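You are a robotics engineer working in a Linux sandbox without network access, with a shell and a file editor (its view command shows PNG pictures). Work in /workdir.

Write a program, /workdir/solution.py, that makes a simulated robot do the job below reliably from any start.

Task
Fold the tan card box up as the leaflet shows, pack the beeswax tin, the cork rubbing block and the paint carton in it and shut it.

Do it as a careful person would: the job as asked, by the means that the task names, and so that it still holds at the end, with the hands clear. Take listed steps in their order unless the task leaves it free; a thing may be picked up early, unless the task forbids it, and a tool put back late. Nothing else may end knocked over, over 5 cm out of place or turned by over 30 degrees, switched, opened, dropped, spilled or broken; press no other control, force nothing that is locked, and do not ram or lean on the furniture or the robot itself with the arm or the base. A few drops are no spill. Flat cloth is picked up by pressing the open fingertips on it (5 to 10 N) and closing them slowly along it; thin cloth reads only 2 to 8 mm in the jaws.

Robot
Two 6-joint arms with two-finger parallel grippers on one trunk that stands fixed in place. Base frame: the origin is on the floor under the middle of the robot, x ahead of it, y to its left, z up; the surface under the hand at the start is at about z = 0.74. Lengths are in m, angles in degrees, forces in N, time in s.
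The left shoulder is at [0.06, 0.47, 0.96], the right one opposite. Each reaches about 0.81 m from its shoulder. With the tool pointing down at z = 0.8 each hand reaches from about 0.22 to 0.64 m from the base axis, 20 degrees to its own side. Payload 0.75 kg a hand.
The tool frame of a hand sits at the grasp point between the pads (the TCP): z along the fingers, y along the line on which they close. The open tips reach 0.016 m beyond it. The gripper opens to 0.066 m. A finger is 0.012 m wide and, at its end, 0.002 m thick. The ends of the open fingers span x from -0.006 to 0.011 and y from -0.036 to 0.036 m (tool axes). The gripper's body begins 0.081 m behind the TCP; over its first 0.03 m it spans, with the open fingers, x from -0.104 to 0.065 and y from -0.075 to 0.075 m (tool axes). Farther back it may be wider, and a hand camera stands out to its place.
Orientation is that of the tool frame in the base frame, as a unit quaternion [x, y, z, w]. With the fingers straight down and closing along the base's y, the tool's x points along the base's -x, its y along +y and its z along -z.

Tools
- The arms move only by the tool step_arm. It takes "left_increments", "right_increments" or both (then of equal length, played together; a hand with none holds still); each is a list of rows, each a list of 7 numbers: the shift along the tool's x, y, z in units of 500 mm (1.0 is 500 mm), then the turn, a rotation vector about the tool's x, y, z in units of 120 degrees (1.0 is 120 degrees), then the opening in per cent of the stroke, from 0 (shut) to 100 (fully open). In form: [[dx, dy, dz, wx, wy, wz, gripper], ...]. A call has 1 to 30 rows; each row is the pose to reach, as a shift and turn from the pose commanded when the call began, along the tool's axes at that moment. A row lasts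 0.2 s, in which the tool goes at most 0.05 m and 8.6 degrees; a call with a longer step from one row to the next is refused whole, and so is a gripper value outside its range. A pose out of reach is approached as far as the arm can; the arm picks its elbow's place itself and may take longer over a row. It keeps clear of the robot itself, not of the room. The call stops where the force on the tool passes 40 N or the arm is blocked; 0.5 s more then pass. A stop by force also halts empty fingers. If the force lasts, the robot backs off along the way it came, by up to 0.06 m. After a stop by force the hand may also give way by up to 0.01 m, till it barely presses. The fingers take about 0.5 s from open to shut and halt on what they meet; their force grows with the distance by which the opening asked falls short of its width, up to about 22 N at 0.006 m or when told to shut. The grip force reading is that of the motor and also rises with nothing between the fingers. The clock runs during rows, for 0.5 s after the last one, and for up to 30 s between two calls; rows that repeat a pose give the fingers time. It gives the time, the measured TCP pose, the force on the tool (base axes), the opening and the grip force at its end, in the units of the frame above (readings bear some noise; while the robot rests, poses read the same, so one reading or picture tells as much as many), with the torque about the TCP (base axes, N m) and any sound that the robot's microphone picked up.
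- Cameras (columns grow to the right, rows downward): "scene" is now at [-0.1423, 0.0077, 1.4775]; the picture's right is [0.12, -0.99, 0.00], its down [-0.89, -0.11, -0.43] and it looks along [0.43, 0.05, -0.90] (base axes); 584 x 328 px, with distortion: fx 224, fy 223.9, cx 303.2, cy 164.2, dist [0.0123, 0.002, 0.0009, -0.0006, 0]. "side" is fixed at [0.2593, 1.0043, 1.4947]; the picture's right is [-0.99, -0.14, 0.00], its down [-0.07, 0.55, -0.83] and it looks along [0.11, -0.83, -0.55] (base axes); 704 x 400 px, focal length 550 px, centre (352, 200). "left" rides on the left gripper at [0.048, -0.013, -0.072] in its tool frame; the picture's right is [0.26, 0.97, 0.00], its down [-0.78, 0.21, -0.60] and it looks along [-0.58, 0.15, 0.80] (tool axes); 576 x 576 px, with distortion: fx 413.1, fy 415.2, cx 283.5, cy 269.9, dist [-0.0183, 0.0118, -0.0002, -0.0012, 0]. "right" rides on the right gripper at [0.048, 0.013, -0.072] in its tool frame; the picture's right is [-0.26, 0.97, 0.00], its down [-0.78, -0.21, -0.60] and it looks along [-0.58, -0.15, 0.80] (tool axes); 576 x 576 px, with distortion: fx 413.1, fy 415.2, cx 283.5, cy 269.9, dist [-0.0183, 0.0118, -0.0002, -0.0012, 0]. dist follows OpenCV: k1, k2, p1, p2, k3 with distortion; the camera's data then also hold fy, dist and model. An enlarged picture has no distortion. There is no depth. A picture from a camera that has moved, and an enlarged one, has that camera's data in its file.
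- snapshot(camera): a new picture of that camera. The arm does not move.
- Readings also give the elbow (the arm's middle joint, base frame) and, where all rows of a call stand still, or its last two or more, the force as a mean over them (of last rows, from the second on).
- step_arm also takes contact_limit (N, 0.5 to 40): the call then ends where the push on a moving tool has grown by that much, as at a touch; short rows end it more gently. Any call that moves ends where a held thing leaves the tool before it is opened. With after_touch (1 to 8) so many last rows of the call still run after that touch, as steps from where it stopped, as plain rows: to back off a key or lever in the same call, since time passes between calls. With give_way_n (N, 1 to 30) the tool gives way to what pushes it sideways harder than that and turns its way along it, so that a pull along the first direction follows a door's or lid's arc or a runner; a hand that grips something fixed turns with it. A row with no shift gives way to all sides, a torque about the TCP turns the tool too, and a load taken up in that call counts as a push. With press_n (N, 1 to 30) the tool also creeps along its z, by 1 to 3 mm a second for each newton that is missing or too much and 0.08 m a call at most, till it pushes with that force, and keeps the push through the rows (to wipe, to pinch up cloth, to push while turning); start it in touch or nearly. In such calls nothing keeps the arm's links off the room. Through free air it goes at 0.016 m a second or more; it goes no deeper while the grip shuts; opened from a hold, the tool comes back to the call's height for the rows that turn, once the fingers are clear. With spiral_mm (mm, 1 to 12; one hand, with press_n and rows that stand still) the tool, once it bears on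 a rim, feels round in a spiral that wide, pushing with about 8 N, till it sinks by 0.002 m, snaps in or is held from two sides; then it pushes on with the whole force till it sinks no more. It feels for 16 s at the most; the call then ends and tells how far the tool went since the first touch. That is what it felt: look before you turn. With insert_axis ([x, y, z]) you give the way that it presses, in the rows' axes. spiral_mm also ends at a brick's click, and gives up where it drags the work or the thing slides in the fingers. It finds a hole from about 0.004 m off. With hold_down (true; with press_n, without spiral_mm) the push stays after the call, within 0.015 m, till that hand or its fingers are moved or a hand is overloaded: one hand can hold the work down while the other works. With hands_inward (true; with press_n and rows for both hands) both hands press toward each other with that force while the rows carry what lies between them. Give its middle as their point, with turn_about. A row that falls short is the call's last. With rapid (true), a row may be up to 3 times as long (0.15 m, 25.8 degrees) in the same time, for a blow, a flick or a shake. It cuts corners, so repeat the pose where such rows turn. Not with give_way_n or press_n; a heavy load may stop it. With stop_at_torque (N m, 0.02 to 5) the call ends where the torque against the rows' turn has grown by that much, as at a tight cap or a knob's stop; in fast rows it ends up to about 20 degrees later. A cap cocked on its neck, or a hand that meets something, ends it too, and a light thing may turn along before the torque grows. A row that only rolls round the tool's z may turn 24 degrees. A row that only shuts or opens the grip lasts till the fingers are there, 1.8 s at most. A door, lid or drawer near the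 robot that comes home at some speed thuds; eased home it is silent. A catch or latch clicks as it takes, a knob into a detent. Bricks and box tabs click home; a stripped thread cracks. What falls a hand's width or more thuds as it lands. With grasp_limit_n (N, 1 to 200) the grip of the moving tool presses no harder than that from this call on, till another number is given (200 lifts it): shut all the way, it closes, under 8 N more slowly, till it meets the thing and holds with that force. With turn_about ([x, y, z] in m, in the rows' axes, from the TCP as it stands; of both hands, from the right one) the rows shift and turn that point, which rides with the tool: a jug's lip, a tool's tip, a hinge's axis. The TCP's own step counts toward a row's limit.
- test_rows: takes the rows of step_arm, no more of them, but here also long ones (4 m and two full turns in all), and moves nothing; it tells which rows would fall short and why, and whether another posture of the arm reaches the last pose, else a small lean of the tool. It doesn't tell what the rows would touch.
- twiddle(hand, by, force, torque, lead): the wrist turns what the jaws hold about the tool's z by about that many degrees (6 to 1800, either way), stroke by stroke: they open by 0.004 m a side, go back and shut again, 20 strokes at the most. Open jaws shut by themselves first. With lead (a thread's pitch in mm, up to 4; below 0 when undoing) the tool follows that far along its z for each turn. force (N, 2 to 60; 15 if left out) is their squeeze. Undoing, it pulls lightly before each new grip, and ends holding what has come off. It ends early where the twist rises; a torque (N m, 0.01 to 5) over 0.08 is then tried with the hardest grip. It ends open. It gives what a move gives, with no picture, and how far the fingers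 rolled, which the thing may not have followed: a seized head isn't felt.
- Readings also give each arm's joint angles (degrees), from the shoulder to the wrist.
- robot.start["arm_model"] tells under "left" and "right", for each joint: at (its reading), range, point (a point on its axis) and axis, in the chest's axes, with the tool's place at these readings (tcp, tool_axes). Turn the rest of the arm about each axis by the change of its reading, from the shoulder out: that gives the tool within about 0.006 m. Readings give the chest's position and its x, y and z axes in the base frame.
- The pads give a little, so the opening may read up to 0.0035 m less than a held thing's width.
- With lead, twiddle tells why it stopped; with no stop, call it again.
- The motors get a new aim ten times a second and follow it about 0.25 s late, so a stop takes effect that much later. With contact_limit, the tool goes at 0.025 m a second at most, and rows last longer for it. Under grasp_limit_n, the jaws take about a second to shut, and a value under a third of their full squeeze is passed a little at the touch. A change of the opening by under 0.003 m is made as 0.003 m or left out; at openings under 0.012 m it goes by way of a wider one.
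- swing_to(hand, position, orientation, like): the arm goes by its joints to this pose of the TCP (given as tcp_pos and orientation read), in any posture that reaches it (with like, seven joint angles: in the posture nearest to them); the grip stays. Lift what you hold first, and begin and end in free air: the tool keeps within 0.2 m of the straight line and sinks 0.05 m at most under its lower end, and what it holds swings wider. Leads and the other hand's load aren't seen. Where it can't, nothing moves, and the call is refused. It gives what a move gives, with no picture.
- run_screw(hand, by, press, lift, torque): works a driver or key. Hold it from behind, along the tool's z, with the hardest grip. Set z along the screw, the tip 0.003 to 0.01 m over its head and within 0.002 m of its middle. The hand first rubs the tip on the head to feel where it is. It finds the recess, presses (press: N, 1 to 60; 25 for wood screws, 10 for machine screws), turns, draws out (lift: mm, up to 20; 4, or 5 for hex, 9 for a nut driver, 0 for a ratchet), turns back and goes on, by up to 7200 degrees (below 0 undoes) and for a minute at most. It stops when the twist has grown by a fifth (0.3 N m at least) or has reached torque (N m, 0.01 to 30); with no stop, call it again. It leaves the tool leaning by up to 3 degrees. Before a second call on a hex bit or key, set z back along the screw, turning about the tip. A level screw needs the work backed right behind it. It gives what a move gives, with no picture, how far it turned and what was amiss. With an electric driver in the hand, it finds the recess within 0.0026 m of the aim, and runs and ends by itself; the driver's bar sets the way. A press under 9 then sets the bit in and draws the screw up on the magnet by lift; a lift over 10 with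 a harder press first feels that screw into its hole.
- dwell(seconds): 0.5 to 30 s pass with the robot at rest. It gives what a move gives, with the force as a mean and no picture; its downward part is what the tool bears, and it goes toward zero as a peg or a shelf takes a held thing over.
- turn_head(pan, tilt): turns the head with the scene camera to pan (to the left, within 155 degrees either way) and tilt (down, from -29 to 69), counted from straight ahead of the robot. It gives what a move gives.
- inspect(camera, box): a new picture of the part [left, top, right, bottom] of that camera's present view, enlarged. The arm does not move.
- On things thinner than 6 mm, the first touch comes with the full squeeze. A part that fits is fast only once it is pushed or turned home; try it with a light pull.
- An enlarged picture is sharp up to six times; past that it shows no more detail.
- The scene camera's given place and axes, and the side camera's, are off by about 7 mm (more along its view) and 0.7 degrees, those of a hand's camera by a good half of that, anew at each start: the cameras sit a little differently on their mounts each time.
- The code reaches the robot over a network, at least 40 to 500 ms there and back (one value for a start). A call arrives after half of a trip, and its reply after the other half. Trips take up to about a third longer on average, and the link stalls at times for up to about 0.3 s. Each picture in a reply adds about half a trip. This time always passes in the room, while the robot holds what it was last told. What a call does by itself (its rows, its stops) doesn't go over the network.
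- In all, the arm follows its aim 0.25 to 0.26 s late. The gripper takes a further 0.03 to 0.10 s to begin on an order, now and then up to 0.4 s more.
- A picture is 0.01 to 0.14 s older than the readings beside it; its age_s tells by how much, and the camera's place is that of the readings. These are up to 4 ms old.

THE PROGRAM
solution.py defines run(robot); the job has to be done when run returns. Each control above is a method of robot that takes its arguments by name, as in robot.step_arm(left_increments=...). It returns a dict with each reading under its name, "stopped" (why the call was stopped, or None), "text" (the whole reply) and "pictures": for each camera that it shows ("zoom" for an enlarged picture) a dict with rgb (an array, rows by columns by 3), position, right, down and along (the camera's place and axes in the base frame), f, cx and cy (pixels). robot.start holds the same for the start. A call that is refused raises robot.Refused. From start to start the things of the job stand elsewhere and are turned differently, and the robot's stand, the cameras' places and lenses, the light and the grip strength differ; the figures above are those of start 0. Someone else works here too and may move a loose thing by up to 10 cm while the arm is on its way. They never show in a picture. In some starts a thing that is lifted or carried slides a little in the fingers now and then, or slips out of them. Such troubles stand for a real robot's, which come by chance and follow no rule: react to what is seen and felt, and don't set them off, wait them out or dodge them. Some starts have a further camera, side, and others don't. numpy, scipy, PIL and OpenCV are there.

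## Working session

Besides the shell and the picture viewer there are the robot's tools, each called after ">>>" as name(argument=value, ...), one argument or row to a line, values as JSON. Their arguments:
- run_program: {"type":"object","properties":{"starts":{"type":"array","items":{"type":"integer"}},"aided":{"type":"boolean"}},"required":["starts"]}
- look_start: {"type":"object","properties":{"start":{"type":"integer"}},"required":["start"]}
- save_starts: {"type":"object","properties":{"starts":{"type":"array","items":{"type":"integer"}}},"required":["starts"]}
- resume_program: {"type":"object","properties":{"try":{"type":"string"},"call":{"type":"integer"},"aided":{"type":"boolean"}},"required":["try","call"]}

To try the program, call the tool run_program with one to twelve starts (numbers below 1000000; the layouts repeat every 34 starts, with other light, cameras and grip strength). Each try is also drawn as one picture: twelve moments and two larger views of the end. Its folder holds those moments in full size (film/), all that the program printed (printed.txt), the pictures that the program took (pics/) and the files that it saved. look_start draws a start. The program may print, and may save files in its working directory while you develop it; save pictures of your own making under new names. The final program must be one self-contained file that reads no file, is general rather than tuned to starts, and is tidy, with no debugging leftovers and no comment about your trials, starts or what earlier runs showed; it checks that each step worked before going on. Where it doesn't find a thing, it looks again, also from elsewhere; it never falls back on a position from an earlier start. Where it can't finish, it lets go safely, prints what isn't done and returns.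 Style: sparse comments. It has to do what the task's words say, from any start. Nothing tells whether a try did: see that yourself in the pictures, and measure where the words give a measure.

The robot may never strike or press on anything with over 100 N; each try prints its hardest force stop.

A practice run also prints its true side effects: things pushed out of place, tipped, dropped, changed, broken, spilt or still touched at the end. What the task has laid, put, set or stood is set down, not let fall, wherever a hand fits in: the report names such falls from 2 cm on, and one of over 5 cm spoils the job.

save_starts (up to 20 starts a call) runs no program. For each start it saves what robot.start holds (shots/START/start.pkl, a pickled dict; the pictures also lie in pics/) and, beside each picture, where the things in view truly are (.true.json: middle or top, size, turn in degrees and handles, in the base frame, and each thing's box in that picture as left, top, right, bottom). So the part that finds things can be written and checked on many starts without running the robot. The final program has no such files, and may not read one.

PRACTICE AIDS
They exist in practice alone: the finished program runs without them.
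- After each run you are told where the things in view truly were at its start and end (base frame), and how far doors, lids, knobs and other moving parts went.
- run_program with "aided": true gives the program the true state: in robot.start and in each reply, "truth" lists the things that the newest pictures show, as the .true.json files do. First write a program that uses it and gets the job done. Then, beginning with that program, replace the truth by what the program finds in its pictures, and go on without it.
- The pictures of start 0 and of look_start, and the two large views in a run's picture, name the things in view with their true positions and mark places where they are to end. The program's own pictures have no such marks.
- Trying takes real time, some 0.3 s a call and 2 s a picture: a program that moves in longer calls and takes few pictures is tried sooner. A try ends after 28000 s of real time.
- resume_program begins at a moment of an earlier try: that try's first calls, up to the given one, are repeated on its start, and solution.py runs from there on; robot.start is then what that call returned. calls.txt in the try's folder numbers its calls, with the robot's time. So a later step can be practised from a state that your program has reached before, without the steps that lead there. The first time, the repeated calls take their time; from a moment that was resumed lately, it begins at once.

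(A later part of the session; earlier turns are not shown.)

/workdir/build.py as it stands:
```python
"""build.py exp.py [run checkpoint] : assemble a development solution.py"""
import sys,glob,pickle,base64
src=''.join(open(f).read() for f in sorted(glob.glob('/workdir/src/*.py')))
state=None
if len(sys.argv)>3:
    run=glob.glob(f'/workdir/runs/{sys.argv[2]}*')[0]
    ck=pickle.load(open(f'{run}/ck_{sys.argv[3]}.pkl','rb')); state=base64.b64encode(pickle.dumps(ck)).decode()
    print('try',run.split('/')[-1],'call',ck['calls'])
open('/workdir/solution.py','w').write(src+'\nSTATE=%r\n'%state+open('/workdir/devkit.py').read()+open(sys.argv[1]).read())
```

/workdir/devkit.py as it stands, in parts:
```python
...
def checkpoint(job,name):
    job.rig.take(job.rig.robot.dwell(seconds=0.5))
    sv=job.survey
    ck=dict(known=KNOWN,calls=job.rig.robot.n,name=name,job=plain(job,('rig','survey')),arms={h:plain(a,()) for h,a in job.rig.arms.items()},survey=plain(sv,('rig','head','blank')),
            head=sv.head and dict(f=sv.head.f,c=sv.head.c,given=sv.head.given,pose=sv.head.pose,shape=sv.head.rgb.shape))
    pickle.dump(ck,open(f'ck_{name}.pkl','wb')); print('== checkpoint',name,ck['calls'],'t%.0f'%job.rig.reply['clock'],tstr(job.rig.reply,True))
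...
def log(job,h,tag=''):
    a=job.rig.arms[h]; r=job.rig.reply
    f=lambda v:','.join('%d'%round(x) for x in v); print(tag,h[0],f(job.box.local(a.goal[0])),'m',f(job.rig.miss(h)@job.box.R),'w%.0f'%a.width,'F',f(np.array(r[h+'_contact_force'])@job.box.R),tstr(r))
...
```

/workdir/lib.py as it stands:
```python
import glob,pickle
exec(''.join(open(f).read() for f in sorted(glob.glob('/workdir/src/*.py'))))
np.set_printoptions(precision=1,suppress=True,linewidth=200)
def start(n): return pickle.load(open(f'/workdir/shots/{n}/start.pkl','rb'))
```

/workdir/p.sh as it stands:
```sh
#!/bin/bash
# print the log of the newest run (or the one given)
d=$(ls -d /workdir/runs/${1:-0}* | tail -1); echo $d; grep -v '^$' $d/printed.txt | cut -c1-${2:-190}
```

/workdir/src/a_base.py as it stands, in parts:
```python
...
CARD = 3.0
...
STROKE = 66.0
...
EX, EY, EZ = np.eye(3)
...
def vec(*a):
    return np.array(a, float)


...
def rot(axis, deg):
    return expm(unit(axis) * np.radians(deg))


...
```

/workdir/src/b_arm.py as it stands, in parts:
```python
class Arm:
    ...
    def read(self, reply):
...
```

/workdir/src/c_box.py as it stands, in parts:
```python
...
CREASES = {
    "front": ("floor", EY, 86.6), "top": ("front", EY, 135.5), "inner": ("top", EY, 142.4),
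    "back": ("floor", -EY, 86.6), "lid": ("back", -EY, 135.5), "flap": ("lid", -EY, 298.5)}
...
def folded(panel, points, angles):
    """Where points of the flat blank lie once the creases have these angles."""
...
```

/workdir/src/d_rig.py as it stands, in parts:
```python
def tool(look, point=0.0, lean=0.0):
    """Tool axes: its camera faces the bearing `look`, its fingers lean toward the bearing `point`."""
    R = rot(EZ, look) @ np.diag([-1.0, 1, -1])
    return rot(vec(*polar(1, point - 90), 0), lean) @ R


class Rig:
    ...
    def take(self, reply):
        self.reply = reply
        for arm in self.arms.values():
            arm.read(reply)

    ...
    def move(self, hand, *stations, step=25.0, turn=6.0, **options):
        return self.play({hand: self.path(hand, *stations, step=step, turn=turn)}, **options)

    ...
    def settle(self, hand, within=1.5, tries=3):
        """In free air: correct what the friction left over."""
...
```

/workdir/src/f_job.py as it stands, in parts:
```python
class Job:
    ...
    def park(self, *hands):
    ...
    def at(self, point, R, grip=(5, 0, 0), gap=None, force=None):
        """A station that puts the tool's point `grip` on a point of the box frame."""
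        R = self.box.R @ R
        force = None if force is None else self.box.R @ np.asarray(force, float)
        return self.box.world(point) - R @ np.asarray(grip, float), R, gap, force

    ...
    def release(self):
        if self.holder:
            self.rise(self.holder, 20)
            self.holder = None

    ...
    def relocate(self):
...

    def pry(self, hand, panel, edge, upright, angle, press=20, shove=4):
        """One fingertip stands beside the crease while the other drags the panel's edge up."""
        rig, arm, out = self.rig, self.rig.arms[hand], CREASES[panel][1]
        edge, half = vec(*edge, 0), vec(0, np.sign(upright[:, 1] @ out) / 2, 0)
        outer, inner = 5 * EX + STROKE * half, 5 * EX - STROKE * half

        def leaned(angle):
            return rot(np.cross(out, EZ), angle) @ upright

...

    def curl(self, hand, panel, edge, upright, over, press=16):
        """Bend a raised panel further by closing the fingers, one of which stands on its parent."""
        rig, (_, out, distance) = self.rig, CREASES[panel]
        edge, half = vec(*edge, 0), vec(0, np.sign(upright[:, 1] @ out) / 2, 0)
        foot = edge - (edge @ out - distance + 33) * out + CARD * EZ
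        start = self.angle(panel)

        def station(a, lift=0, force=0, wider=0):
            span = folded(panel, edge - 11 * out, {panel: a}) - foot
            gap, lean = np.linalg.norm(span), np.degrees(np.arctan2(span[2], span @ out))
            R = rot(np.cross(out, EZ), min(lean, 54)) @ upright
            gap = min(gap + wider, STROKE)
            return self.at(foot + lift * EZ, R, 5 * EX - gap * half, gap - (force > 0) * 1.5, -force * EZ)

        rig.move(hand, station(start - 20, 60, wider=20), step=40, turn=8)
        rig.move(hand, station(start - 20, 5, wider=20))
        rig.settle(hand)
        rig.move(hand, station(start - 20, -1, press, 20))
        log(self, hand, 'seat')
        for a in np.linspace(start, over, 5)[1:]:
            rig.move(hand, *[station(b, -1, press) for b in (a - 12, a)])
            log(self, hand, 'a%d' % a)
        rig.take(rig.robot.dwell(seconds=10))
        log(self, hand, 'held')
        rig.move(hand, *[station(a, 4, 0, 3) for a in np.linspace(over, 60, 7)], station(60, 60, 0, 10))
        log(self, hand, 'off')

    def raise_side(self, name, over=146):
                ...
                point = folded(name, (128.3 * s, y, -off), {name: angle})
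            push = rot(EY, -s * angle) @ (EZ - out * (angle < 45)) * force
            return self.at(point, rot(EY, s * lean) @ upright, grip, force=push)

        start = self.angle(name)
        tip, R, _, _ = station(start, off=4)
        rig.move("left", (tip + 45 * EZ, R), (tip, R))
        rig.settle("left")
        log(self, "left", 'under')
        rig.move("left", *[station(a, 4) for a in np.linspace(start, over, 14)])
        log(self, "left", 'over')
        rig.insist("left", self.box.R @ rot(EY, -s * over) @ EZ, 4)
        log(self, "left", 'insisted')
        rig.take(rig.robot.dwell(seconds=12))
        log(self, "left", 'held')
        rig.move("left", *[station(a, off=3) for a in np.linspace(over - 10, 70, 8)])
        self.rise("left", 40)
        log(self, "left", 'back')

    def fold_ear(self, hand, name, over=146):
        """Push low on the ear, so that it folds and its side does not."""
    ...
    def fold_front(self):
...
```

>>> resume_program(
  try="038_start7",
  call=105,
  aided=true,
)

```text
start 7: the program ran to its end; ended at 271 s after 75 calls; force stops 0; side effects: none; picture: runs/039_start7/film.png
truly, at the start (base frame, m): tan card box middle [0.382, -0.002, 0.741], turned -179.0 degrees; beeswax tin middle [0.594, -0.267, 0.75], turned 9.0 degrees; tan card box inside top [0.382, -0.004, 0.743], turned -179.0 degrees; cork rubbing block middle [0.614, -0.112, 0.75], turned 108.0 degrees; paint carton middle [0.589, 0.057, 0.75], turned -151.0 degrees; tan card box front wall middle [0.38, 0.109, 0.741], turned to -0.0 degrees (shut 90.0, open 0.0); tan card box wall top middle [0.38, 0.137, 0.741], turned to -0.0 degrees (shut 90.0, open 0.0); tan card box right front ear middle [0.264, 0.108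, 0.741], turned to -0.0 degrees (shut 90.0, open 0.0); tan card box right side middle [0.266, -0.005, 0.741], turned to 0.0 degrees (shut 90.0, open 0.0); tan card box inner wall middle [0.379, 0.164, 0.741], turned to -0.0 degrees (shut 90.0, open 0.0); tan card box left front ear middle [0.496, 0.112, 0.741], turned to -0.0 degrees (shut 90.0, open 0.0); tan card box left side middle [0.499, 0.0, 0.741], turned to 0.0 degrees (shut 90.0, open 0.0); tan card box back wall middle [0.385, -0.114, 0.741], turned to -0.0 degrees (shut 90.0, open 0.0); tan card box right lid wing middle [0.281, -0.225, 0.741], turned to 0.0 degrees (shut 90.0, open 0.0); tan card box right back ear middle [0.269, -0.115, 0.741], turned to 0.0 degrees (shut 90.0, open 0.0); tan card box lid middle [0.387, -0.22, 0.741], turned to 0.0 degrees (shut 90.0, open 0.0)
truly, at the end (base frame, m): tan card box middle [0.366, 0.046, 0.742], turned -179.0 degrees; beeswax tin middle [0.594, -0.267, 0.75], turned 9.0 degrees; tan card box inside top [0.366, 0.045, 0.743], turned -179.0 degrees; cork rubbing block middle [0.614, -0.112, 0.75], turned 108.0 degrees; paint carton middle [0.589, 0.057, 0.75], turned -151.0 degrees; tan card box back wall middle [0.368, -0.065, 0.742], turned to -0.0 degrees (shut 90.0, open 0.0); tan card box left front ear middle [0.479, 0.161, 0.742], turned to 0.4 degrees (shut 90.0, open 0.0); tan card box right side middle [0.273, 0.045, 0.766], turned to 86.6 degrees (shut 90.0, open 0.0); tan card box left side middle [0.482, 0.049, 0.742], turned to 0.0 degrees (shut 90.0, open 0.0); tan card box right back ear middle [0.269, -0.066, 0.766], turned to -12.3 degrees (shut 90.0, open 0.0); tan card box left back ear middle [0.484, -0.062, 0.742], turned to 0.2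 degrees (shut 90.0, open 0.0); tan card box front wall middle [0.363, 0.158, 0.742], turned to 0.1 degrees (shut 90.0, open 0.0); tan card box wall top middle [0.363, 0.186, 0.742], turned to -0.1 degrees (shut 90.0, open 0.0); tan card box lid middle [0.37, -0.171, 0.741], turned to 0.0 degrees (shut 90.0, open 0.0); tan card box inner wall middle [0.362, 0.213, 0.742], turned to -0.0 degrees (shut 90.0, open 0.0); tan card box right front ear middle [0.264, 0.156, 0.766], turned to -12.3 degrees (shut 90.0, open 0.0)
truly, parts that move: tan card box front wall turns from 90 (shut) to 0 (open) degrees: -0 at the start, -0 to 0.2 on the way, 0.1 at the end; tan card box wall top turns from 90 (shut) to 0 (open) degrees: -0 at the start, -0.1 to -0 on the way, -0.1 at the end; tan card box right front ear turns from 90 (shut) to 0 (open) degrees: -0 at the start, -12.4 to -0 on the way, -12.3 at the end; tan card box right side turns from 90 (shut) to 0 (open) degrees: 0 at the start, 0 to 87.1 on the way, 86.6 at the end; tan card box inner wall turns from 90 (shut) to 0 (open) degrees: -0 at the start, -0 to -0 on the way, -0 at the end; tan card box left front ear turns from 90 (shut) to 0 (open) degrees: -0 at the start, -0 to 0.4 on the way, 0.4 at the end; tan card box left side turns from 90 (shut) to 0 (open) degrees: 0 at the start, -0.1 to 11.4 on the way, 0 at the end; tan card box back wall turns from 90 (shut) to 0 (open) degrees: -0 at the start, -0 to 0.1 on the way, -0 at the end
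8 F18,16 box0 a11.2
9
    box=372,47,741,0
shut w63.0 g7 in -61.6,3.1 out 1.4,0.4 F6,17 box1 a0.1
a2 w63.0 g6 in -61.8,3.1 out 1.2,1.0 F14,18 box1 a0.8
a6 w62.7 g6 in -61.6,3.1 out 1.1,4.6 F14,16 box1 a5.1
a12 w62.4 g9 in -61.8,3.0 out 0.2,9.7 F15,17 box1 a11.3
13
    box=371,47,741,0
shut w62.1 g12 in -61.5,2.9 out 0.5,0.2 F8,17 box0 a0.3
a2 w61.9 g12 in -61.7,2.9 out 0.1,0.7 F15,15 box0 a0.8
a6 w61.8 g11 in -61.7,3.0 out 0.1,4.4 F14,16 box0 a5.1
a12 w61.4 g12 in -61.8,2.9 out -0.8,9.6 F14,15 box0 a11.4
7
    box=369,47,742,1
shut w61.6 g6 in -60.0,2.8 out 1.5,-0.0 F8,16 box1 a0.1
a2 w61.4 g6 in -60.1,2.9 out 1.3,0.8 F15,17 box1 a0.9
a6 w61.4 g6 in -60.3,3.0 out 1.1,4.6 F14,16 box1 a5.2
a12 w61.1 g5 in -60.2,3.0 out 0.6,9.4 F15,16 box1 a10.9
11
    box=368,47,742,1
shut w61.8 g9 in -60.8,3.0 out 0.9,0.2 F-0,15 box0 a0.0
a2 w61.6 g9 in -60.9,2.9 out 0.7,1.1 F14,18 box0 a1.3
a6 w61.4 g10 in -61.2,3.0 out 0.2,4.5 F14,17 box0 a5.1
a12 w61.1 g9 in -61.1,3.2 out -0.3,9.6 F14,15 box0 a11.0
```

```bash
cd /workdir && ./p.sh | head -14
```

```text
/workdir/runs/039_start7
11
    box=376,47,741,0 RS=87 RFE=-12 RBE=-12
shut w62.9 g10 in -61.7,2.8 out 1.2,-0.1 F7,19 box0 a0.0
a2 w61.4 g10 in -60.4,3.1 out 0.9,1.4 F15,18 box0 a1.3
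a6 w61.3 g9 in -60.6,3.0 out 0.7,4.2 F16,17 box0 a4.9
a12 w61.0 g10 in -60.6,3.1 out -0.0,9.8 F18,16 box0 a11.2
9
    box=372,47,741,0
shut w63.0 g7 in -61.6,3.1 out 1.4,0.4 F6,17 box1 a0.1
a2 w63.0 g6 in -61.8,3.1 out 1.2,1.0 F14,18 box1 a0.8
a6 w62.7 g6 in -61.6,3.1 out 1.1,4.6 F14,16 box1 a5.1
a12 w62.4 g9 in -61.8,3.0 out 0.2,9.7 F15,17 box1 a11.3
13
```

```bash
cd /workdir && python3 - <<'E'
s=open('src/f_job.py').read()
old=s[s.index("    def pry("):s.index("    def curl(")]
new='''    def pry(self, hand, panel, edge, upright, angle, press=17):
        """One fingertip stands beside the crease while the other drags the panel's edge up."""
        rig, arm, out = self.rig, self.rig.arms[hand], CREASES[panel][1]
        edge, half = vec(*edge, 0), vec(0, np.sign(upright[:, 1] @ out) / 2, 0)
        outer, inner, down = 5 * EX + STROKE * half, 5 * EX - STROKE * half, -press * EZ

        def leaned(by):
            return rot(np.cross(out, EZ), by) @ upright

        self.release()
        self.relocate()
        spot = edge + 3.5 * out
        rig.move(hand, self.at(spot + 75 * EZ, leaned(-4.5), outer, STROKE), step=40, turn=8)
        rig.move(hand, self.at(spot + 6 * EZ, leaned(-4.5), outer), step=15)
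        rig.settle(hand)
        rig.move(hand, self.at(spot - 2 * EZ, leaned(-4.5), outer, force=-5 * EZ), step=3)
        level = (self.spot(hand, outer)[2] + CARD - 1) * EZ
        rig.move(hand, self.at(spot - STROKE * out + level, leaned(-2.6), inner, force=down))
        rig.move(hand, *[(None, None, 48, down)] * 6, grasp_limit_n=9.5)
        log(self, hand, 'shut ff%.0f' % arm.grip)
        foot, chord = self.spot(hand, 5 * EX - arm.width * half) * (1, 1, 0) + level, arm.width * out

        def station(a, wider, lift=0, force=None):
            span = folded(panel, edge, {panel: a}) - edge + chord - CARD * EZ
            gap, lean = np.linalg.norm(span), np.degrees(np.arctan2(span[2], span @ out))
            return self.at(foot + lift * EZ, leaned(lean), 5 * EX - gap * half, min(gap + wider, STROKE), force)

        rig.move(hand, *[station(a, -12, 0, down) for a in np.r_[2:10:3, 12:angle + 1:4]])
        log(self, hand, 'up ff%.0f' % arm.grip)
        rig.take(rig.robot.dwell(seconds=6))
        rig.move(hand, station(angle, 0, 1), station(angle, 0, 5), station(0.75 * angle, 8, 8), station(0.5 * angle, 8, 13),
                 grasp_limit_n=200)
        tip = arm.goal[0]
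        rig.move(hand, (tip + 10 * self.box.R @ out + 15 * EZ,), (tip + 20 * self.box.R @ out + 50 * EZ, self.box.R @ leaned(5)))
        self.relocate()

'''
s=s.replace(old,new)
s=s.replace('''        log(self, "left", 'insisted')\n''','').replace('''        log(self, "left", 'under')
        rig.move("left", *[station(a, 4)''','''        rig.move("left", *[station(a, 4)''').replace('''        log(self, "left", 'over')\n''','').replace("        log(self, hand, 'over')\n","")
open('src/f_job.py','w').write(s)
E
cat > exp.py <<'E'
def experiment(job,at):
    rig=job.rig
    job.raise_side('far side'); checkpoint(job,'sides')
    job.fold_ear('left','near front ear'); job.fold_ear('left','far front ear'); checkpoint(job,'ears')
    job.fold_front(); job.park('left'); job.relocate(); checkpoint(job,'front')
E
python3 build.py exp.py 038 B && python3 dry.py 7
```

```text
try 038_start7 call 105
dry ok, 21 lines
```

>>> resume_program(
  try="038_start7",
  call=105,
  aided=true,
)

```text
start 7: the program ran to its end; ended at 309 s after 68 calls; force stops 0; side effects: kit is still touched; picture: runs/040_start7/film.png
truly, at the start (base frame, m): tan card box middle [0.382, -0.002, 0.741], turned -179.0 degrees; beeswax tin middle [0.594, -0.267, 0.75], turned 9.0 degrees; tan card box inside top [0.382, -0.004, 0.743], turned -179.0 degrees; cork rubbing block middle [0.614, -0.112, 0.75], turned 108.0 degrees; paint carton middle [0.589, 0.057, 0.75], turned -151.0 degrees; tan card box front wall middle [0.38, 0.109, 0.741], turned to -0.0 degrees (shut 90.0, open 0.0); tan card box wall top middle [0.38, 0.137, 0.741], turned to -0.0 degrees (shut 90.0, open 0.0); tan card box right front ear middle [0.264, 0.108, 0.741], turned to -0.0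 degrees (shut 90.0, open 0.0); tan card box right side middle [0.266, -0.005, 0.741], turned to 0.0 degrees (shut 90.0, open 0.0); tan card box inner wall middle [0.379, 0.164, 0.741], turned to -0.0 degrees (shut 90.0, open 0.0); tan card box left front ear middle [0.496, 0.112, 0.741], turned to -0.0 degrees (shut 90.0, open 0.0); tan card box left side middle [0.499, 0.0, 0.741], turned to 0.0 degrees (shut 90.0, open 0.0); tan card box back wall middle [0.385, -0.114, 0.741], turned to -0.0 degrees (shut 90.0, open 0.0); tan card box right lid wing middle [0.281, -0.225, 0.741], turned to 0.0 degrees (shut 90.0, open 0.0); tan card box right back ear middle [0.269, -0.115, 0.741], turned to 0.0 degrees (shut 90.0, open 0.0); tan card box lid middle [0.387, -0.22, 0.741], turned to 0.0 degrees (shut 90.0, open 0.0)
truly, at the end (base frame, m): tan card box middle [0.376, 0.045, 0.741], turned -179.0 degrees; beeswax tin middle [0.594, -0.267, 0.75], turned 9.0 degrees; tan card box inside top [0.376, 0.043, 0.743], turned -179.0 degrees; cork rubbing block middle [0.614, -0.112, 0.75], turned 108.0 degrees; paint carton middle [0.589, 0.057, 0.75], turned -151.0 degrees; tan card box back wall middle [0.378, -0.067, 0.742], turned to 0.2 degrees (shut 90.0, open 0.0); tan card box right front ear middle [0.307, 0.128, 0.771], turned to 87.7 degrees (shut 90.0, open 0.0); tan card box front wall middle [0.375, 0.156, 0.742], turned to 0.2 degrees (shut 90.0, open 0.0); tan card box wall top middle [0.374, 0.184, 0.742], turned to -0.1 degrees (shut 90.0, open 0.0); tan card box inner wall middle [0.374, 0.211, 0.742], turned to -0.0 degrees (shut 90.0, open 0.0); tan card box right side middle [0.28, 0.043, 0.766], turned to 78.6 degrees (shut 90.0, open 0.0); tan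 card box right back ear middle [0.275, -0.067, 0.764], turned to -12.3 degrees (shut 90.0, open 0.0); tan card box left side middle [0.492, 0.046, 0.742], turned to 0.1 degrees (shut 90.0, open 0.0); tan card box left back ear middle [0.494, -0.064, 0.742], turned to 0.3 degrees (shut 90.0, open 0.0); tan card box lid middle [0.379, -0.173, 0.742], turned to -0.2 degrees (shut 90.0, open 0.0); tan card box left front ear middle [0.491, 0.159, 0.742], turned to 0.4 degrees (shut 90.0, open 0.0)
truly, parts that move: tan card box front wall turns from 90 (shut) to 0 (open) degrees: -0 at the start, -0 to 0.3 on the way, 0.2 at the end; tan card box wall top turns from 90 (shut) to 0 (open) degrees: -0 at the start, -0.1 to -0 on the way, -0.1 at the end; tan card box right front ear turns from 90 (shut) to 0 (open) degrees: -0 at the start, -12.4 to 147.5 on the way, 87.7 at the end; tan card box right side turns from 90 (shut) to 0 (open) degrees: 0 at the start, 0 to 86.7 on the way, 78.6 at the end; tan card box inner wall turns from 90 (shut) to 0 (open) degrees: -0 at the start, -0 to -0 on the way, -0 at the end; tan card box left front ear turns from 90 (shut) to 0 (open) degrees: -0 at the start, -0 to 0.4 on the way, 0.4 at the end; tan card box left side turns from 90 (shut) to 0 (open) degrees: 0 at the start, 0 to 0.3 on the way, 0.1 at the end; tan card box back wall turns from 90 (shut) to 0 (open) degrees: -0 at the start, -0 to 0.2 on the way, 0.2 at the end
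    box=376,47,741,0 RS=87 RFE=-12 RBE=-12
shut ff9 l 111,65,0 m 0,-1,1 w62 F 6,-4,18 
up ff0 l 105,64,16 m -4,0,-2 w47 F -1,-2,18 box=378,47,741,0
    box=376,46,741,0
shut ff8 l 111,65,1 m 1,0,1 w60 F 9,-6,17 box=377,46,741,0
up ff0 l 107,65,16 m -4,0,-2 w45 F 2,-4,13 box=379,46,741,0
    box=376,45,741,0
shut ff9 l 111,65,1 m 0,-1,1 w61 F 9,-6,18 box=377,45,741,0
up ff0 l 106,64,16 m -3,0,-2 w45 F 3,-4,14 box=379,44,741,0
    box=376,43,741,0
    box=377,44,741,0
held l 30,60,32 m -6,0,-7 w66 F 5,-4,-3 box=376,45,741,1 RS=86
back l 75,61,78 m 0,1,-4 w66 F -2,0,-5 
== checkpoint sides 161 t285 box=376,45,741,1 RS=86 RFE=-12 RBE=-12
held l -62,57,13 m -1,0,1 w13 F -2,3,2 RS=79 RFE=148
back l -31,109,66 m -2,-1,0 w40 F -2,1,-6 RFE=88
FAILED the left hand can't reach [437. 165. 822.] ['experiment:940', 'fold_ear:797', 'move:427']
```

```bash
cd /workdir && ./p.sh | head -28
```

```text
/workdir/runs/040_start7
    box=376,47,741,0 RS=87 RFE=-12 RBE=-12
shut ff9 l 111,65,0 m 0,-1,1 w62 F 6,-4,18 
up ff0 l 105,64,16 m -4,0,-2 w47 F -1,-2,18 box=378,47,741,0
    box=376,46,741,0
shut ff8 l 111,65,1 m 1,0,1 w60 F 9,-6,17 box=377,46,741,0
up ff0 l 107,65,16 m -4,0,-2 w45 F 2,-4,13 box=379,46,741,0
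    box=376,45,741,0
shut ff9 l 111,65,1 m 0,-1,1 w61 F 9,-6,18 box=377,45,741,0
up ff0 l 106,64,16 m -3,0,-2 w45 F 3,-4,14 box=379,44,741,0
    box=376,43,741,0
    box=377,44,741,0
held l 30,60,32 m -6,0,-7 w66 F 5,-4,-3 box=376,45,741,1 RS=86
back l 75,61,78 m 0,1,-4 w66 F -2,0,-5 
== checkpoint sides 161 t285 box=376,45,741,1 RS=86 RFE=-12 RBE=-12
held l -62,57,13 m -1,0,1 w13 F -2,3,2 RS=79 RFE=148
back l -31,109,66 m -2,-1,0 w40 F -2,1,-6 RFE=88
FAILED the left hand can't reach [437. 165. 822.] ['experiment:940', 'fold_ear:797', 'move:427'] 
```

```bash
cd /workdir && python3 - <<'E'
s=open('src/f_job.py').read()
s=s.replace("angle, press=17):","angle, press=21, shove=4, squeeze=8.5):").replace("grasp_limit_n=9.5","grasp_limit_n=squeeze")
s=s.replace("station(a, -12, 0, down) for","station(a, -12, 0, down - shove * self.box.R @ out) for")
s=s.replace("        log(self, hand, 'shut ff%.0f' % arm.grip)\n","")
s=s.replace("log(self, hand, 'up ff%.0f' % arm.grip)","log(self, hand, 'up from %.0f ff%.0f' % (chord @ out, arm.grip))")
s=s.replace("rig.robot.dwell(seconds=6)","rig.robot.dwell(seconds=6 if angle > 15 else 0.5)")
open('src/f_job.py','w').write(s)
E
cat > exp.py <<'E'
def experiment(job,at):
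    for k in ((17,4,9.5),(22,0,9.5),(22,4,9.5),(17,0,6.5),(22,0,7),(22,4,7),(19,4,8)): 
        print(k,end=' '); job.pry('left','far side',(140.3,60),tool(90),12,*k)
E
python3 build.py exp.py 038 B && python3 dry.py 7
```

```text
try 038_start7 call 105
dry ok, 7 lines
```

>>> resume_program(
  try="038_start7",
  call=105,
  aided=true,
)

```text
start 7: the program ran to its end; ended at 294 s after 88 calls; force stops 0; side effects: none; picture: runs/041_start7/film.png
truly, at the start (base frame, m): tan card box middle [0.382, -0.002, 0.741], turned -179.0 degrees; beeswax tin middle [0.594, -0.267, 0.75], turned 9.0 degrees; tan card box inside top [0.382, -0.004, 0.743], turned -179.0 degrees; cork rubbing block middle [0.614, -0.112, 0.75], turned 108.0 degrees; paint carton middle [0.589, 0.057, 0.75], turned -151.0 degrees; tan card box front wall middle [0.38, 0.109, 0.741], turned to -0.0 degrees (shut 90.0, open 0.0); tan card box wall top middle [0.38, 0.137, 0.741], turned to -0.0 degrees (shut 90.0, open 0.0); tan card box right front ear middle [0.264, 0.108, 0.741], turned to -0.0 degrees (shut 90.0, open 0.0); tan card box right side middle [0.266, -0.005, 0.741], turned to 0.0 degrees (shut 90.0, open 0.0); tan card box inner wall middle [0.379, 0.164, 0.741], turned to -0.0 degrees (shut 90.0, open 0.0); tan card box left front ear middle [0.496, 0.112, 0.741], turned to -0.0 degrees (shut 90.0, open 0.0); tan card box left side middle [0.499, 0.0, 0.741], turned to 0.0 degrees (shut 90.0, open 0.0); tan card box back wall middle [0.385, -0.114, 0.741], turned to -0.0 degrees (shut 90.0, open 0.0); tan card box right lid wing middle [0.281, -0.225, 0.741], turned to 0.0 degrees (shut 90.0, open 0.0); tan card box right back ear middle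 [0.269, -0.115, 0.741], turned to 0.0 degrees (shut 90.0, open 0.0); tan card box lid middle [0.387, -0.22, 0.741], turned to 0.0 degrees (shut 90.0, open 0.0)
truly, at the end (base frame, m): tan card box middle [0.375, 0.045, 0.742], turned 180.0 degrees; beeswax tin middle [0.594, -0.267, 0.75], turned 9.0 degrees; tan card box inside top [0.375, 0.044, 0.743], turned 180.0 degrees; cork rubbing block middle [0.614, -0.112, 0.75], turned 108.0 degrees; paint carton middle [0.589, 0.057, 0.75], turned -151.0 degrees; tan card box back wall middle [0.374, -0.066, 0.742], turned to -0.0 degrees (shut 90.0, open 0.0); tan card box left front ear middle [0.491, 0.158, 0.742], turned to 0.4 degrees (shut 90.0, open 0.0); tan card box right side middle [0.282, 0.046, 0.766], turned to 86.5 degrees (shut 90.0, open 0.0); tan card box left side middle [0.491, 0.045, 0.742], turned to -0.1 degrees (shut 90.0, open 0.0); tan card box right back ear middle [0.276, -0.064, 0.766], turned to -12.3 degrees (shut 90.0, open 0.0); tan card box left back ear middle [0.49, -0.065, 0.742], turned to 0.2 degrees (shut 90.0, open 0.0); tan card box front wall middle [0.375, 0.157, 0.742], turned to 0.1 degrees (shut 90.0, open 0.0); tan card box wall top middle [0.375, 0.185, 0.742], turned to -0.1 degrees (shut 90.0, open 0.0); tan card box lid middle [0.374, -0.172, 0.742], turned to -0.0 degrees (shut 90.0, open 0.0); tan card box inner wall middle [0.375, 0.212, 0.742], turned to -0.0 degrees (shut 90.0, open 0.0); tan card box right front ear middle [0.275, 0.157, 0.766], turned to -12.3 degrees (shut 90.0, open 0.0)
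truly, parts that move: tan card box front wall turns from 90 (shut) to 0 (open) degrees: -0 at the start, -0 to 0.2 on the way, 0.1 at the end; tan card box wall top turns from 90 (shut) to 0 (open) degrees: -0 at the start, -0.1 to -0 on the way, -0.1 at the end; tan card box right front ear turns from 90 (shut) to 0 (open) degrees: -0 at the start, -12.4 to -0 on the way, -12.3 at the end; tan card box right side turns from 90 (shut) to 0 (open) degrees: 0 at the start, 0 to 86.7 on the way, 86.5 at the end; tan card box inner wall turns from 90 (shut) to 0 (open) degrees: -0 at the start, -0 to -0 on the way, -0 at the end; tan card box left front ear turns from 90 (shut) to 0 (open) degrees: -0 at the start, -0 to 0.4 on the way, 0.4 at the end; tan card box left side turns from 90 (shut) to 0 (open) degrees: 0 at the start, -0.3 to 11.4 on the way, -0.1 at the end; tan card box back wall turns from 90 (shut) to 0 (open) degrees: -0 at the start, -0 to -0 on the way, -0 at the end
(17, 4, 9.5)     box=376,47,741,0 RS=87 RFE=-12 RBE=-12
up from 63 ff9 l 110,64,5 m 0,1,1 w62 F 13,-6,16 box=377,47,741,0 LS=11
    box=375,47,742,0 LS=0
(22, 0, 9.5) up from 62 ff8 l 111,64,6 m 0,0,1 w61 F 9,-6,21 box=377,47,741,0 LS=11
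    box=375,47,742,0 LS=0
(22, 4, 9.5) up from 62 ff8 l 111,65,5 m 0,0,1 w62 F 16,-7,19 box=376,47,741,0 LS=11
    box=374,47,742,0 LS=0
(17, 0, 6.5) up from 61 ff1 l 111,64,6 m -2,0,0 w57 F 6,-4,17 box=375,47,741,0
    box=374,46,741,0
(22, 0, 7) up from 61 ff6 l 111,65,6 m 0,0,1 w61 F 10,-6,19 box=375,46,741,0 LS=11 RS=86
    box=375,46,742,0 LS=0
(22, 4, 7) up from 60 ff6 l 112,65,6 m 0,0,1 w60 F 16,-7,18 box=376,46,741,0 LS=11
    box=374,46,741,0 LS=0
(19, 4, 8) up from 63 ff4 l 110,64,6 m 0,1,1 w62 F 15,-8,16 box=375,46,741,0 LS=11
    box=375,45,742,0 LS=0
```

```bash
cd /workdir && ls && wc -l src/*.py devkit.py exp.py build.py dry.py lib.py && cat src/a_base.py src/b_arm.py src/c_box.py
```

```text
006_start1.fit
006_start4.fit
build.py
dev.py
devkit.py
dry.py
exp.py
geo.py
kin.py
kin_c.py
last.sh
lib.py
lib0.py
m.png
m1.png
mont.py
p.sh
pics
rect.py
rect_raw.png
runs
shots
solution.py
src
start0
sysid.py
sysid2.py
sysid3.py
sysid4.py
t1.py
t10.py
t2.py
t3.py
t4.py
t5.py
t6.py
t7.py
t8.py
t9.py
tab.py
vis0.py
   73 src/a_base.py
   98 src/b_arm.py
   90 src/c_box.py
   93 src/c_vision.py
  105 src/d_rig.py
  122 src/e_survey.py
  262 src/f_job.py
   90 devkit.py
    3 exp.py
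    9 build.py
   76 dry.py
    4 lib.py
 1025 total
import cv2
import numpy as np
from scipy.ndimage import map_coordinates
from scipy.optimize import least_squares
from scipy.spatial.transform import Rotation

# Lengths are in mm. The box frame lies on the table under the middle of the
# box's floor: Y points to the front wall, X to the side away from the robot.
TABLE = 740.0
CARD = 3.0
TIP = 16.0
STROKE = 66.0
HANDS = ("left", "right")
EX, EY, EZ = np.eye(3)


class Failed(Exception):
    pass


class Stopped(Failed):
    pass


def vec(*a):
    return np.array(a, float)


def unit(v):
    return np.asarray(v, float) / np.linalg.norm(v)


def expm(w):
    return cv2.Rodrigues(np.asarray(w, float))[0]


def logm(R):
    return Rotation.from_matrix(R).as_rotvec()


def rot(axis, deg):
    return expm(unit(axis) * np.radians(deg))


def frame(z, y):
    z = unit(z)
    y = unit(y - z * (z @ y))
    return np.column_stack([np.cross(y, z), y, z])


def polar(r, deg):
    return r * np.cos(np.radians(deg)), r * np.sin(np.radians(deg))


class Place:
    """A pose on the table."""

    def __init__(self, x, y, yaw):
        self.x, self.y, self.yaw = x, y, yaw
        self.o, self.R = vec(x, y, TABLE), rot(EZ, yaw)

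    def world(self, p):
        return np.asarray(p, float) @ self.R.T + self.o

    def edges(self, edges):
        return self.world(edges[0]), edges[1] @ self.R.T, edges[2] @ self.R.T

    def local(self, p):
        return (np.asarray(p, float) - self.o) @ self.R

    def __str__(self):
        return "(%.1f, %.1f, %.1f deg)" % (self.x, self.y, self.yaw)


class Arm:
    """Kinematics of one arm, with its joint offsets and friction."""

    USED = [0, 1, 3, 4, 5, 6]
    FRICTION = vec(0.16, 1.13, 0.42, 0.12, 0.2, 0.11)
    SAG = vec(0, -0.5, 0.04, 0, -0.1, 0)
    WEIGHT = vec(21, 15)
    STIFFNESS = vec(150, 240, 300, 60, 80, 10) * 1000

    def __init__(self, name, start):
        m = start["arm_model"][name]
        chest = vec(*start["chest position"]) * 1000
        self.name = name
        self.at = np.radians(m["at"])[self.USED]
        self.range = np.radians(m["range"])[self.USED]
        self.points = np.array(m["point"])[self.USED] * 1000 + chest
        self.axes = np.array([unit(m["axis"][i]) for i in self.USED])
        self.tcp = vec(*m["tcp"]) * 1000 + chest
        self.tool = Rotation.from_matrix(np.array(m["tool_axes"]).T).as_matrix()
        self.calib = np.zeros(15)
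        self.bias = np.zeros(6)
        self.way = np.zeros(6)
        self.read(start)
        self.aim = self.reading
        self.goal = self.pose()
        self.gap = min(self.width, STROKE)

    def fk(self, q):
        R, t, axes, points = np.eye(3), np.zeros(3), [], []
        for a, c, d in zip(self.axes, self.points, q - self.at):
            axes.append(R @ a)
            points.append(R @ c + t)
            Q = expm(a * d)
            t, R = t + R @ (c - Q @ c), R @ Q
        p, axes = R @ self.tcp + t, np.array(axes)
        return p, R @ self.tool, np.vstack([np.cross(axes, p - points).T, axes.T])

    def true_fk(self, q, calib=None, lever=None):
        c = self.calib if calib is None else calib
        lever = self.fk(q)[2][2] if lever is None else lever
        d = c[:6].copy()
        d[[1, 2, 4]] += c[6:9] * (lever[[1, 2, 4]] + (500, 290, 0)) / 1000
        p, R, J = self.fk(q + d)
        return p + TIP * R[:, 2], R, J

    def ik(self, tip, R, q):
        """Joint readings at which the fingertips truly lie at this pose, and the miss."""
        w = vec(1, 1, 1, 200, 200, 200)
        for _ in range(40):
            p, Q, J = self.true_fk(q)
            e = np.r_[tip - TIP * R[:, 2] - p + TIP * Q[:, 2], logm(R @ Q.T)] * w
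            if np.abs(e).max() < 0.03:
                break
            J = J * w[:, None]
            step = np.linalg.solve(J.T @ J + 30 * np.eye(6), J.T @ e)
            q = q + step * min(1, 0.3 / np.abs(step).max())
            q = np.clip(q, self.range[:, 0] + 0.04, self.range[:, 1] - 0.04)
        return q, np.linalg.norm(e)

    def read(self, reply):
        pos = vec(*reply[self.name + "_tcp_pos"]) * 1000
        R = Rotation.from_quat(reply[self.name + "_orientation"]).as_matrix()
        q = np.radians(reply[self.name + "_joint angles"])[self.USED]
        p, Q, J = self.fk(q)
        w = vec(20, 20, 20, 1600, 1600, 1600)
        e = np.r_[pos - p, logm(R @ Q.T)] * w
        A = np.vstack([J * w[:, None], np.eye(6) * 2000])
        self.q = q + np.linalg.lstsq(A, np.r_[e, np.zeros(6)], rcond=None)[0]
        self.reading = pos, R
        self.width = reply[self.name + "_gripper_width"] * 1000
        self.grip = reply[self.name + "_finger_force"]

    def pose(self):
        return self.true_fk(self.q)[:2]

    def lag(self, J, force=None):
        """By how much the joints stay behind their aims. Their friction grows with the load they bear."""
        torque = np.zeros(6) if force is None else J[:3].T @ force
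        reach = -0.0027 * (J[2, 1] + 480) * np.eye(6)[1]
        borne = np.ones(6)
        borne[1:3] = np.clip(np.abs(1 + torque[1:3] / (self.WEIGHT * J[2, 1:3])), 0.2, 1.5)
        friction = self.way * borne * (self.FRICTION + reach)
        return np.radians(friction + self.SAG - reach) + self.bias + torque / self.STIFFNESS

    def aims(self, path):
        """Poses to command, so that the arm follows the path in spite of its friction."""
        q, out = self.q, []
        for tip, R, gap, force in path:
            nxt, miss = self.ik(tip, R, q)
            if miss > 12:
                raise Failed("the %s hand can't reach %s" % (self.name, tip.round()))
            self.way = np.clip(self.way + (nxt - q) / np.radians(0.15), -1, 1)
            q, J = nxt, self.fk(nxt)[2]
            out.append((*self.fk(q + self.lag(J, force))[:2], gap))
        self.wanted = q
        return out



def mirrored(half):
    return half + [(-x, y) for x, y in half[::-1]]


# Each panel's parent, the way it points on the flat blank, and how far out its crease lies.
CREASES = {
    "front": ("floor", EY, 86.6), "top": ("front", EY, 135.5), "inner": ("top", EY, 142.4),
    "back": ("floor", -EY, 86.6), "lid": ("back", -EY, 135.5), "flap": ("lid", -EY, 298.5)}
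PANELS = {
    "floor": mirrored([(91.5, -86.6), (91.5, 86.6)]),
    "front": mirrored([(93, 86.6), (93, 135.5)]),
    "top": mirrored([(88.7, 135.5), (88.4, 142.4)]),
    "inner": mirrored([(88.4, 142.4), (86, 188.7), (68, 188.7), (66, 191.7), (35, 191.7), (33, 188.7)]),
    "back": mirrored([(93, -135.5), (93, -86.6)]),
    "lid": mirrored([(87.3, -298), (87.3, -135.5)]),
    "flap": mirrored([(70.5, -337.5), (82, -298)])}
for _name, _s in (("far", 1), ("near", -1)):
    for _part, _crease, _outline in (
            ("side", ("floor", _s * EX, 91.5), [(91.5, -83.3), (140.3, -83.3), (140.3, 83.3), (91.5, 83.3)]),
            ("front ear", (_name + " side", EY, 83.3),
             [(95, 83.3), (138.3, 83.3), (138.3, 123), (128.7, 142.7), (95, 142.7)]),
            ("back ear", (_name + " side", -EY, 83.3),
             [(95, -139), (128.3, -139), (138.3, -119.3), (138.3, -83.3), (95, -83.3)]),
            ("wing", ("lid", _s * EX, 87), [(87, -290), (127.7, -274.3), (127.7, -185.3), (117, -166),
                                            (110, -156), (103, -148), (95, -142.6), (87, -141.7)])):
        CREASES[_name + " " + _part] = _crease
        PANELS[_name + " " + _part] = [(_s * x, y) for x, y in _outline][::_s]
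SLOTS = [[(s * 32.7, 82), (s * 69, 82), (s * 69, 77.3), (s * 32.7, 77.3)][::s] for s in (1, -1)]


def folded(panel, points, angles):
    """Where points of the flat blank lie once the creases have these angles."""
    p = np.asarray(points, float)
    while panel in CREASES:
        parent, out, distance = CREASES[panel]
        crease = out * distance + EZ * CARD / 2
        p = (p - crease) @ rot(np.cross(out, EZ), angles.get(panel, 0)).T + crease
        panel = parent
    return p


def rim(outline, z, step=4):
    """Points along a counterclockwise outline, and its direction there."""
    points, ways = [], []
    for a, b in zip(outline, outline[1:] + outline[:1]):
        a, d = vec(*a, z), vec(*b, z) - (*a, z)
        n = int(np.linalg.norm(d) / step)
        points += [a + d * (k + 0.5) / n for k in range(n)]
        ways += [unit(d)] * n
    return np.array(points), np.array(ways)


def covers(panel, points, margin=0.0):
    outline = np.float32(PANELS[panel])
    return np.array([cv2.pointPolygonTest(outline, (float(x), float(y)), True) > margin for x, y, _ in points])


def blank_edges():
    """Points, directions and outward normals of the flat blank's cut edges."""
    P, T = map(np.vstack, zip(*(rim(outline, CARD) for outline in [*PANELS.values(), *SLOTS])))
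    N = np.cross(T, EZ)
    free = ~np.any([covers(panel, P + 3.5 * N, -0.5) for panel in PANELS], 0)
    free |= (np.abs(P[:, 1] - 79.6) < 3) & (np.abs(P[:, 0]) < 80)
    return np.array([P[free], T[free], N[free]])


def folded_rim(panel, angles, z):
    P, T = rim(PANELS[panel], z)
    moved = folded(panel, P, angles)
    return moved, folded(panel, P + T, angles) - moved


def slabs(angles):
    return [folded(panel, [(x, y, z) for x, y in outline for z in (0, CARD)], angles)
            for panel, outline in PANELS.items()]


def hidden_by_card(eye, points, angles):
    """Which points of the box frame can't be seen from there for the box's own panels."""
    hidden = np.zeros(len(points), bool)
    for panel in PANELS:
        origin, *ends = folded(panel, np.vstack([0 * EZ, np.eye(3)]) + EZ * CARD / 2, angles)
        e, p = (eye - origin) @ (ends - origin).T, (points - origin) @ (ends - origin).T
        through = np.flatnonzero((p[:, 2] * e[2] < 0) & (np.abs(p[:, 2]) > CARD))
        if len(through):
            p = p[through]
            hidden[through] |= covers(panel, p + (e - p) * p[:, 2:] / (p[:, 2:] - e[2]), -1.5)
    return hidden
```

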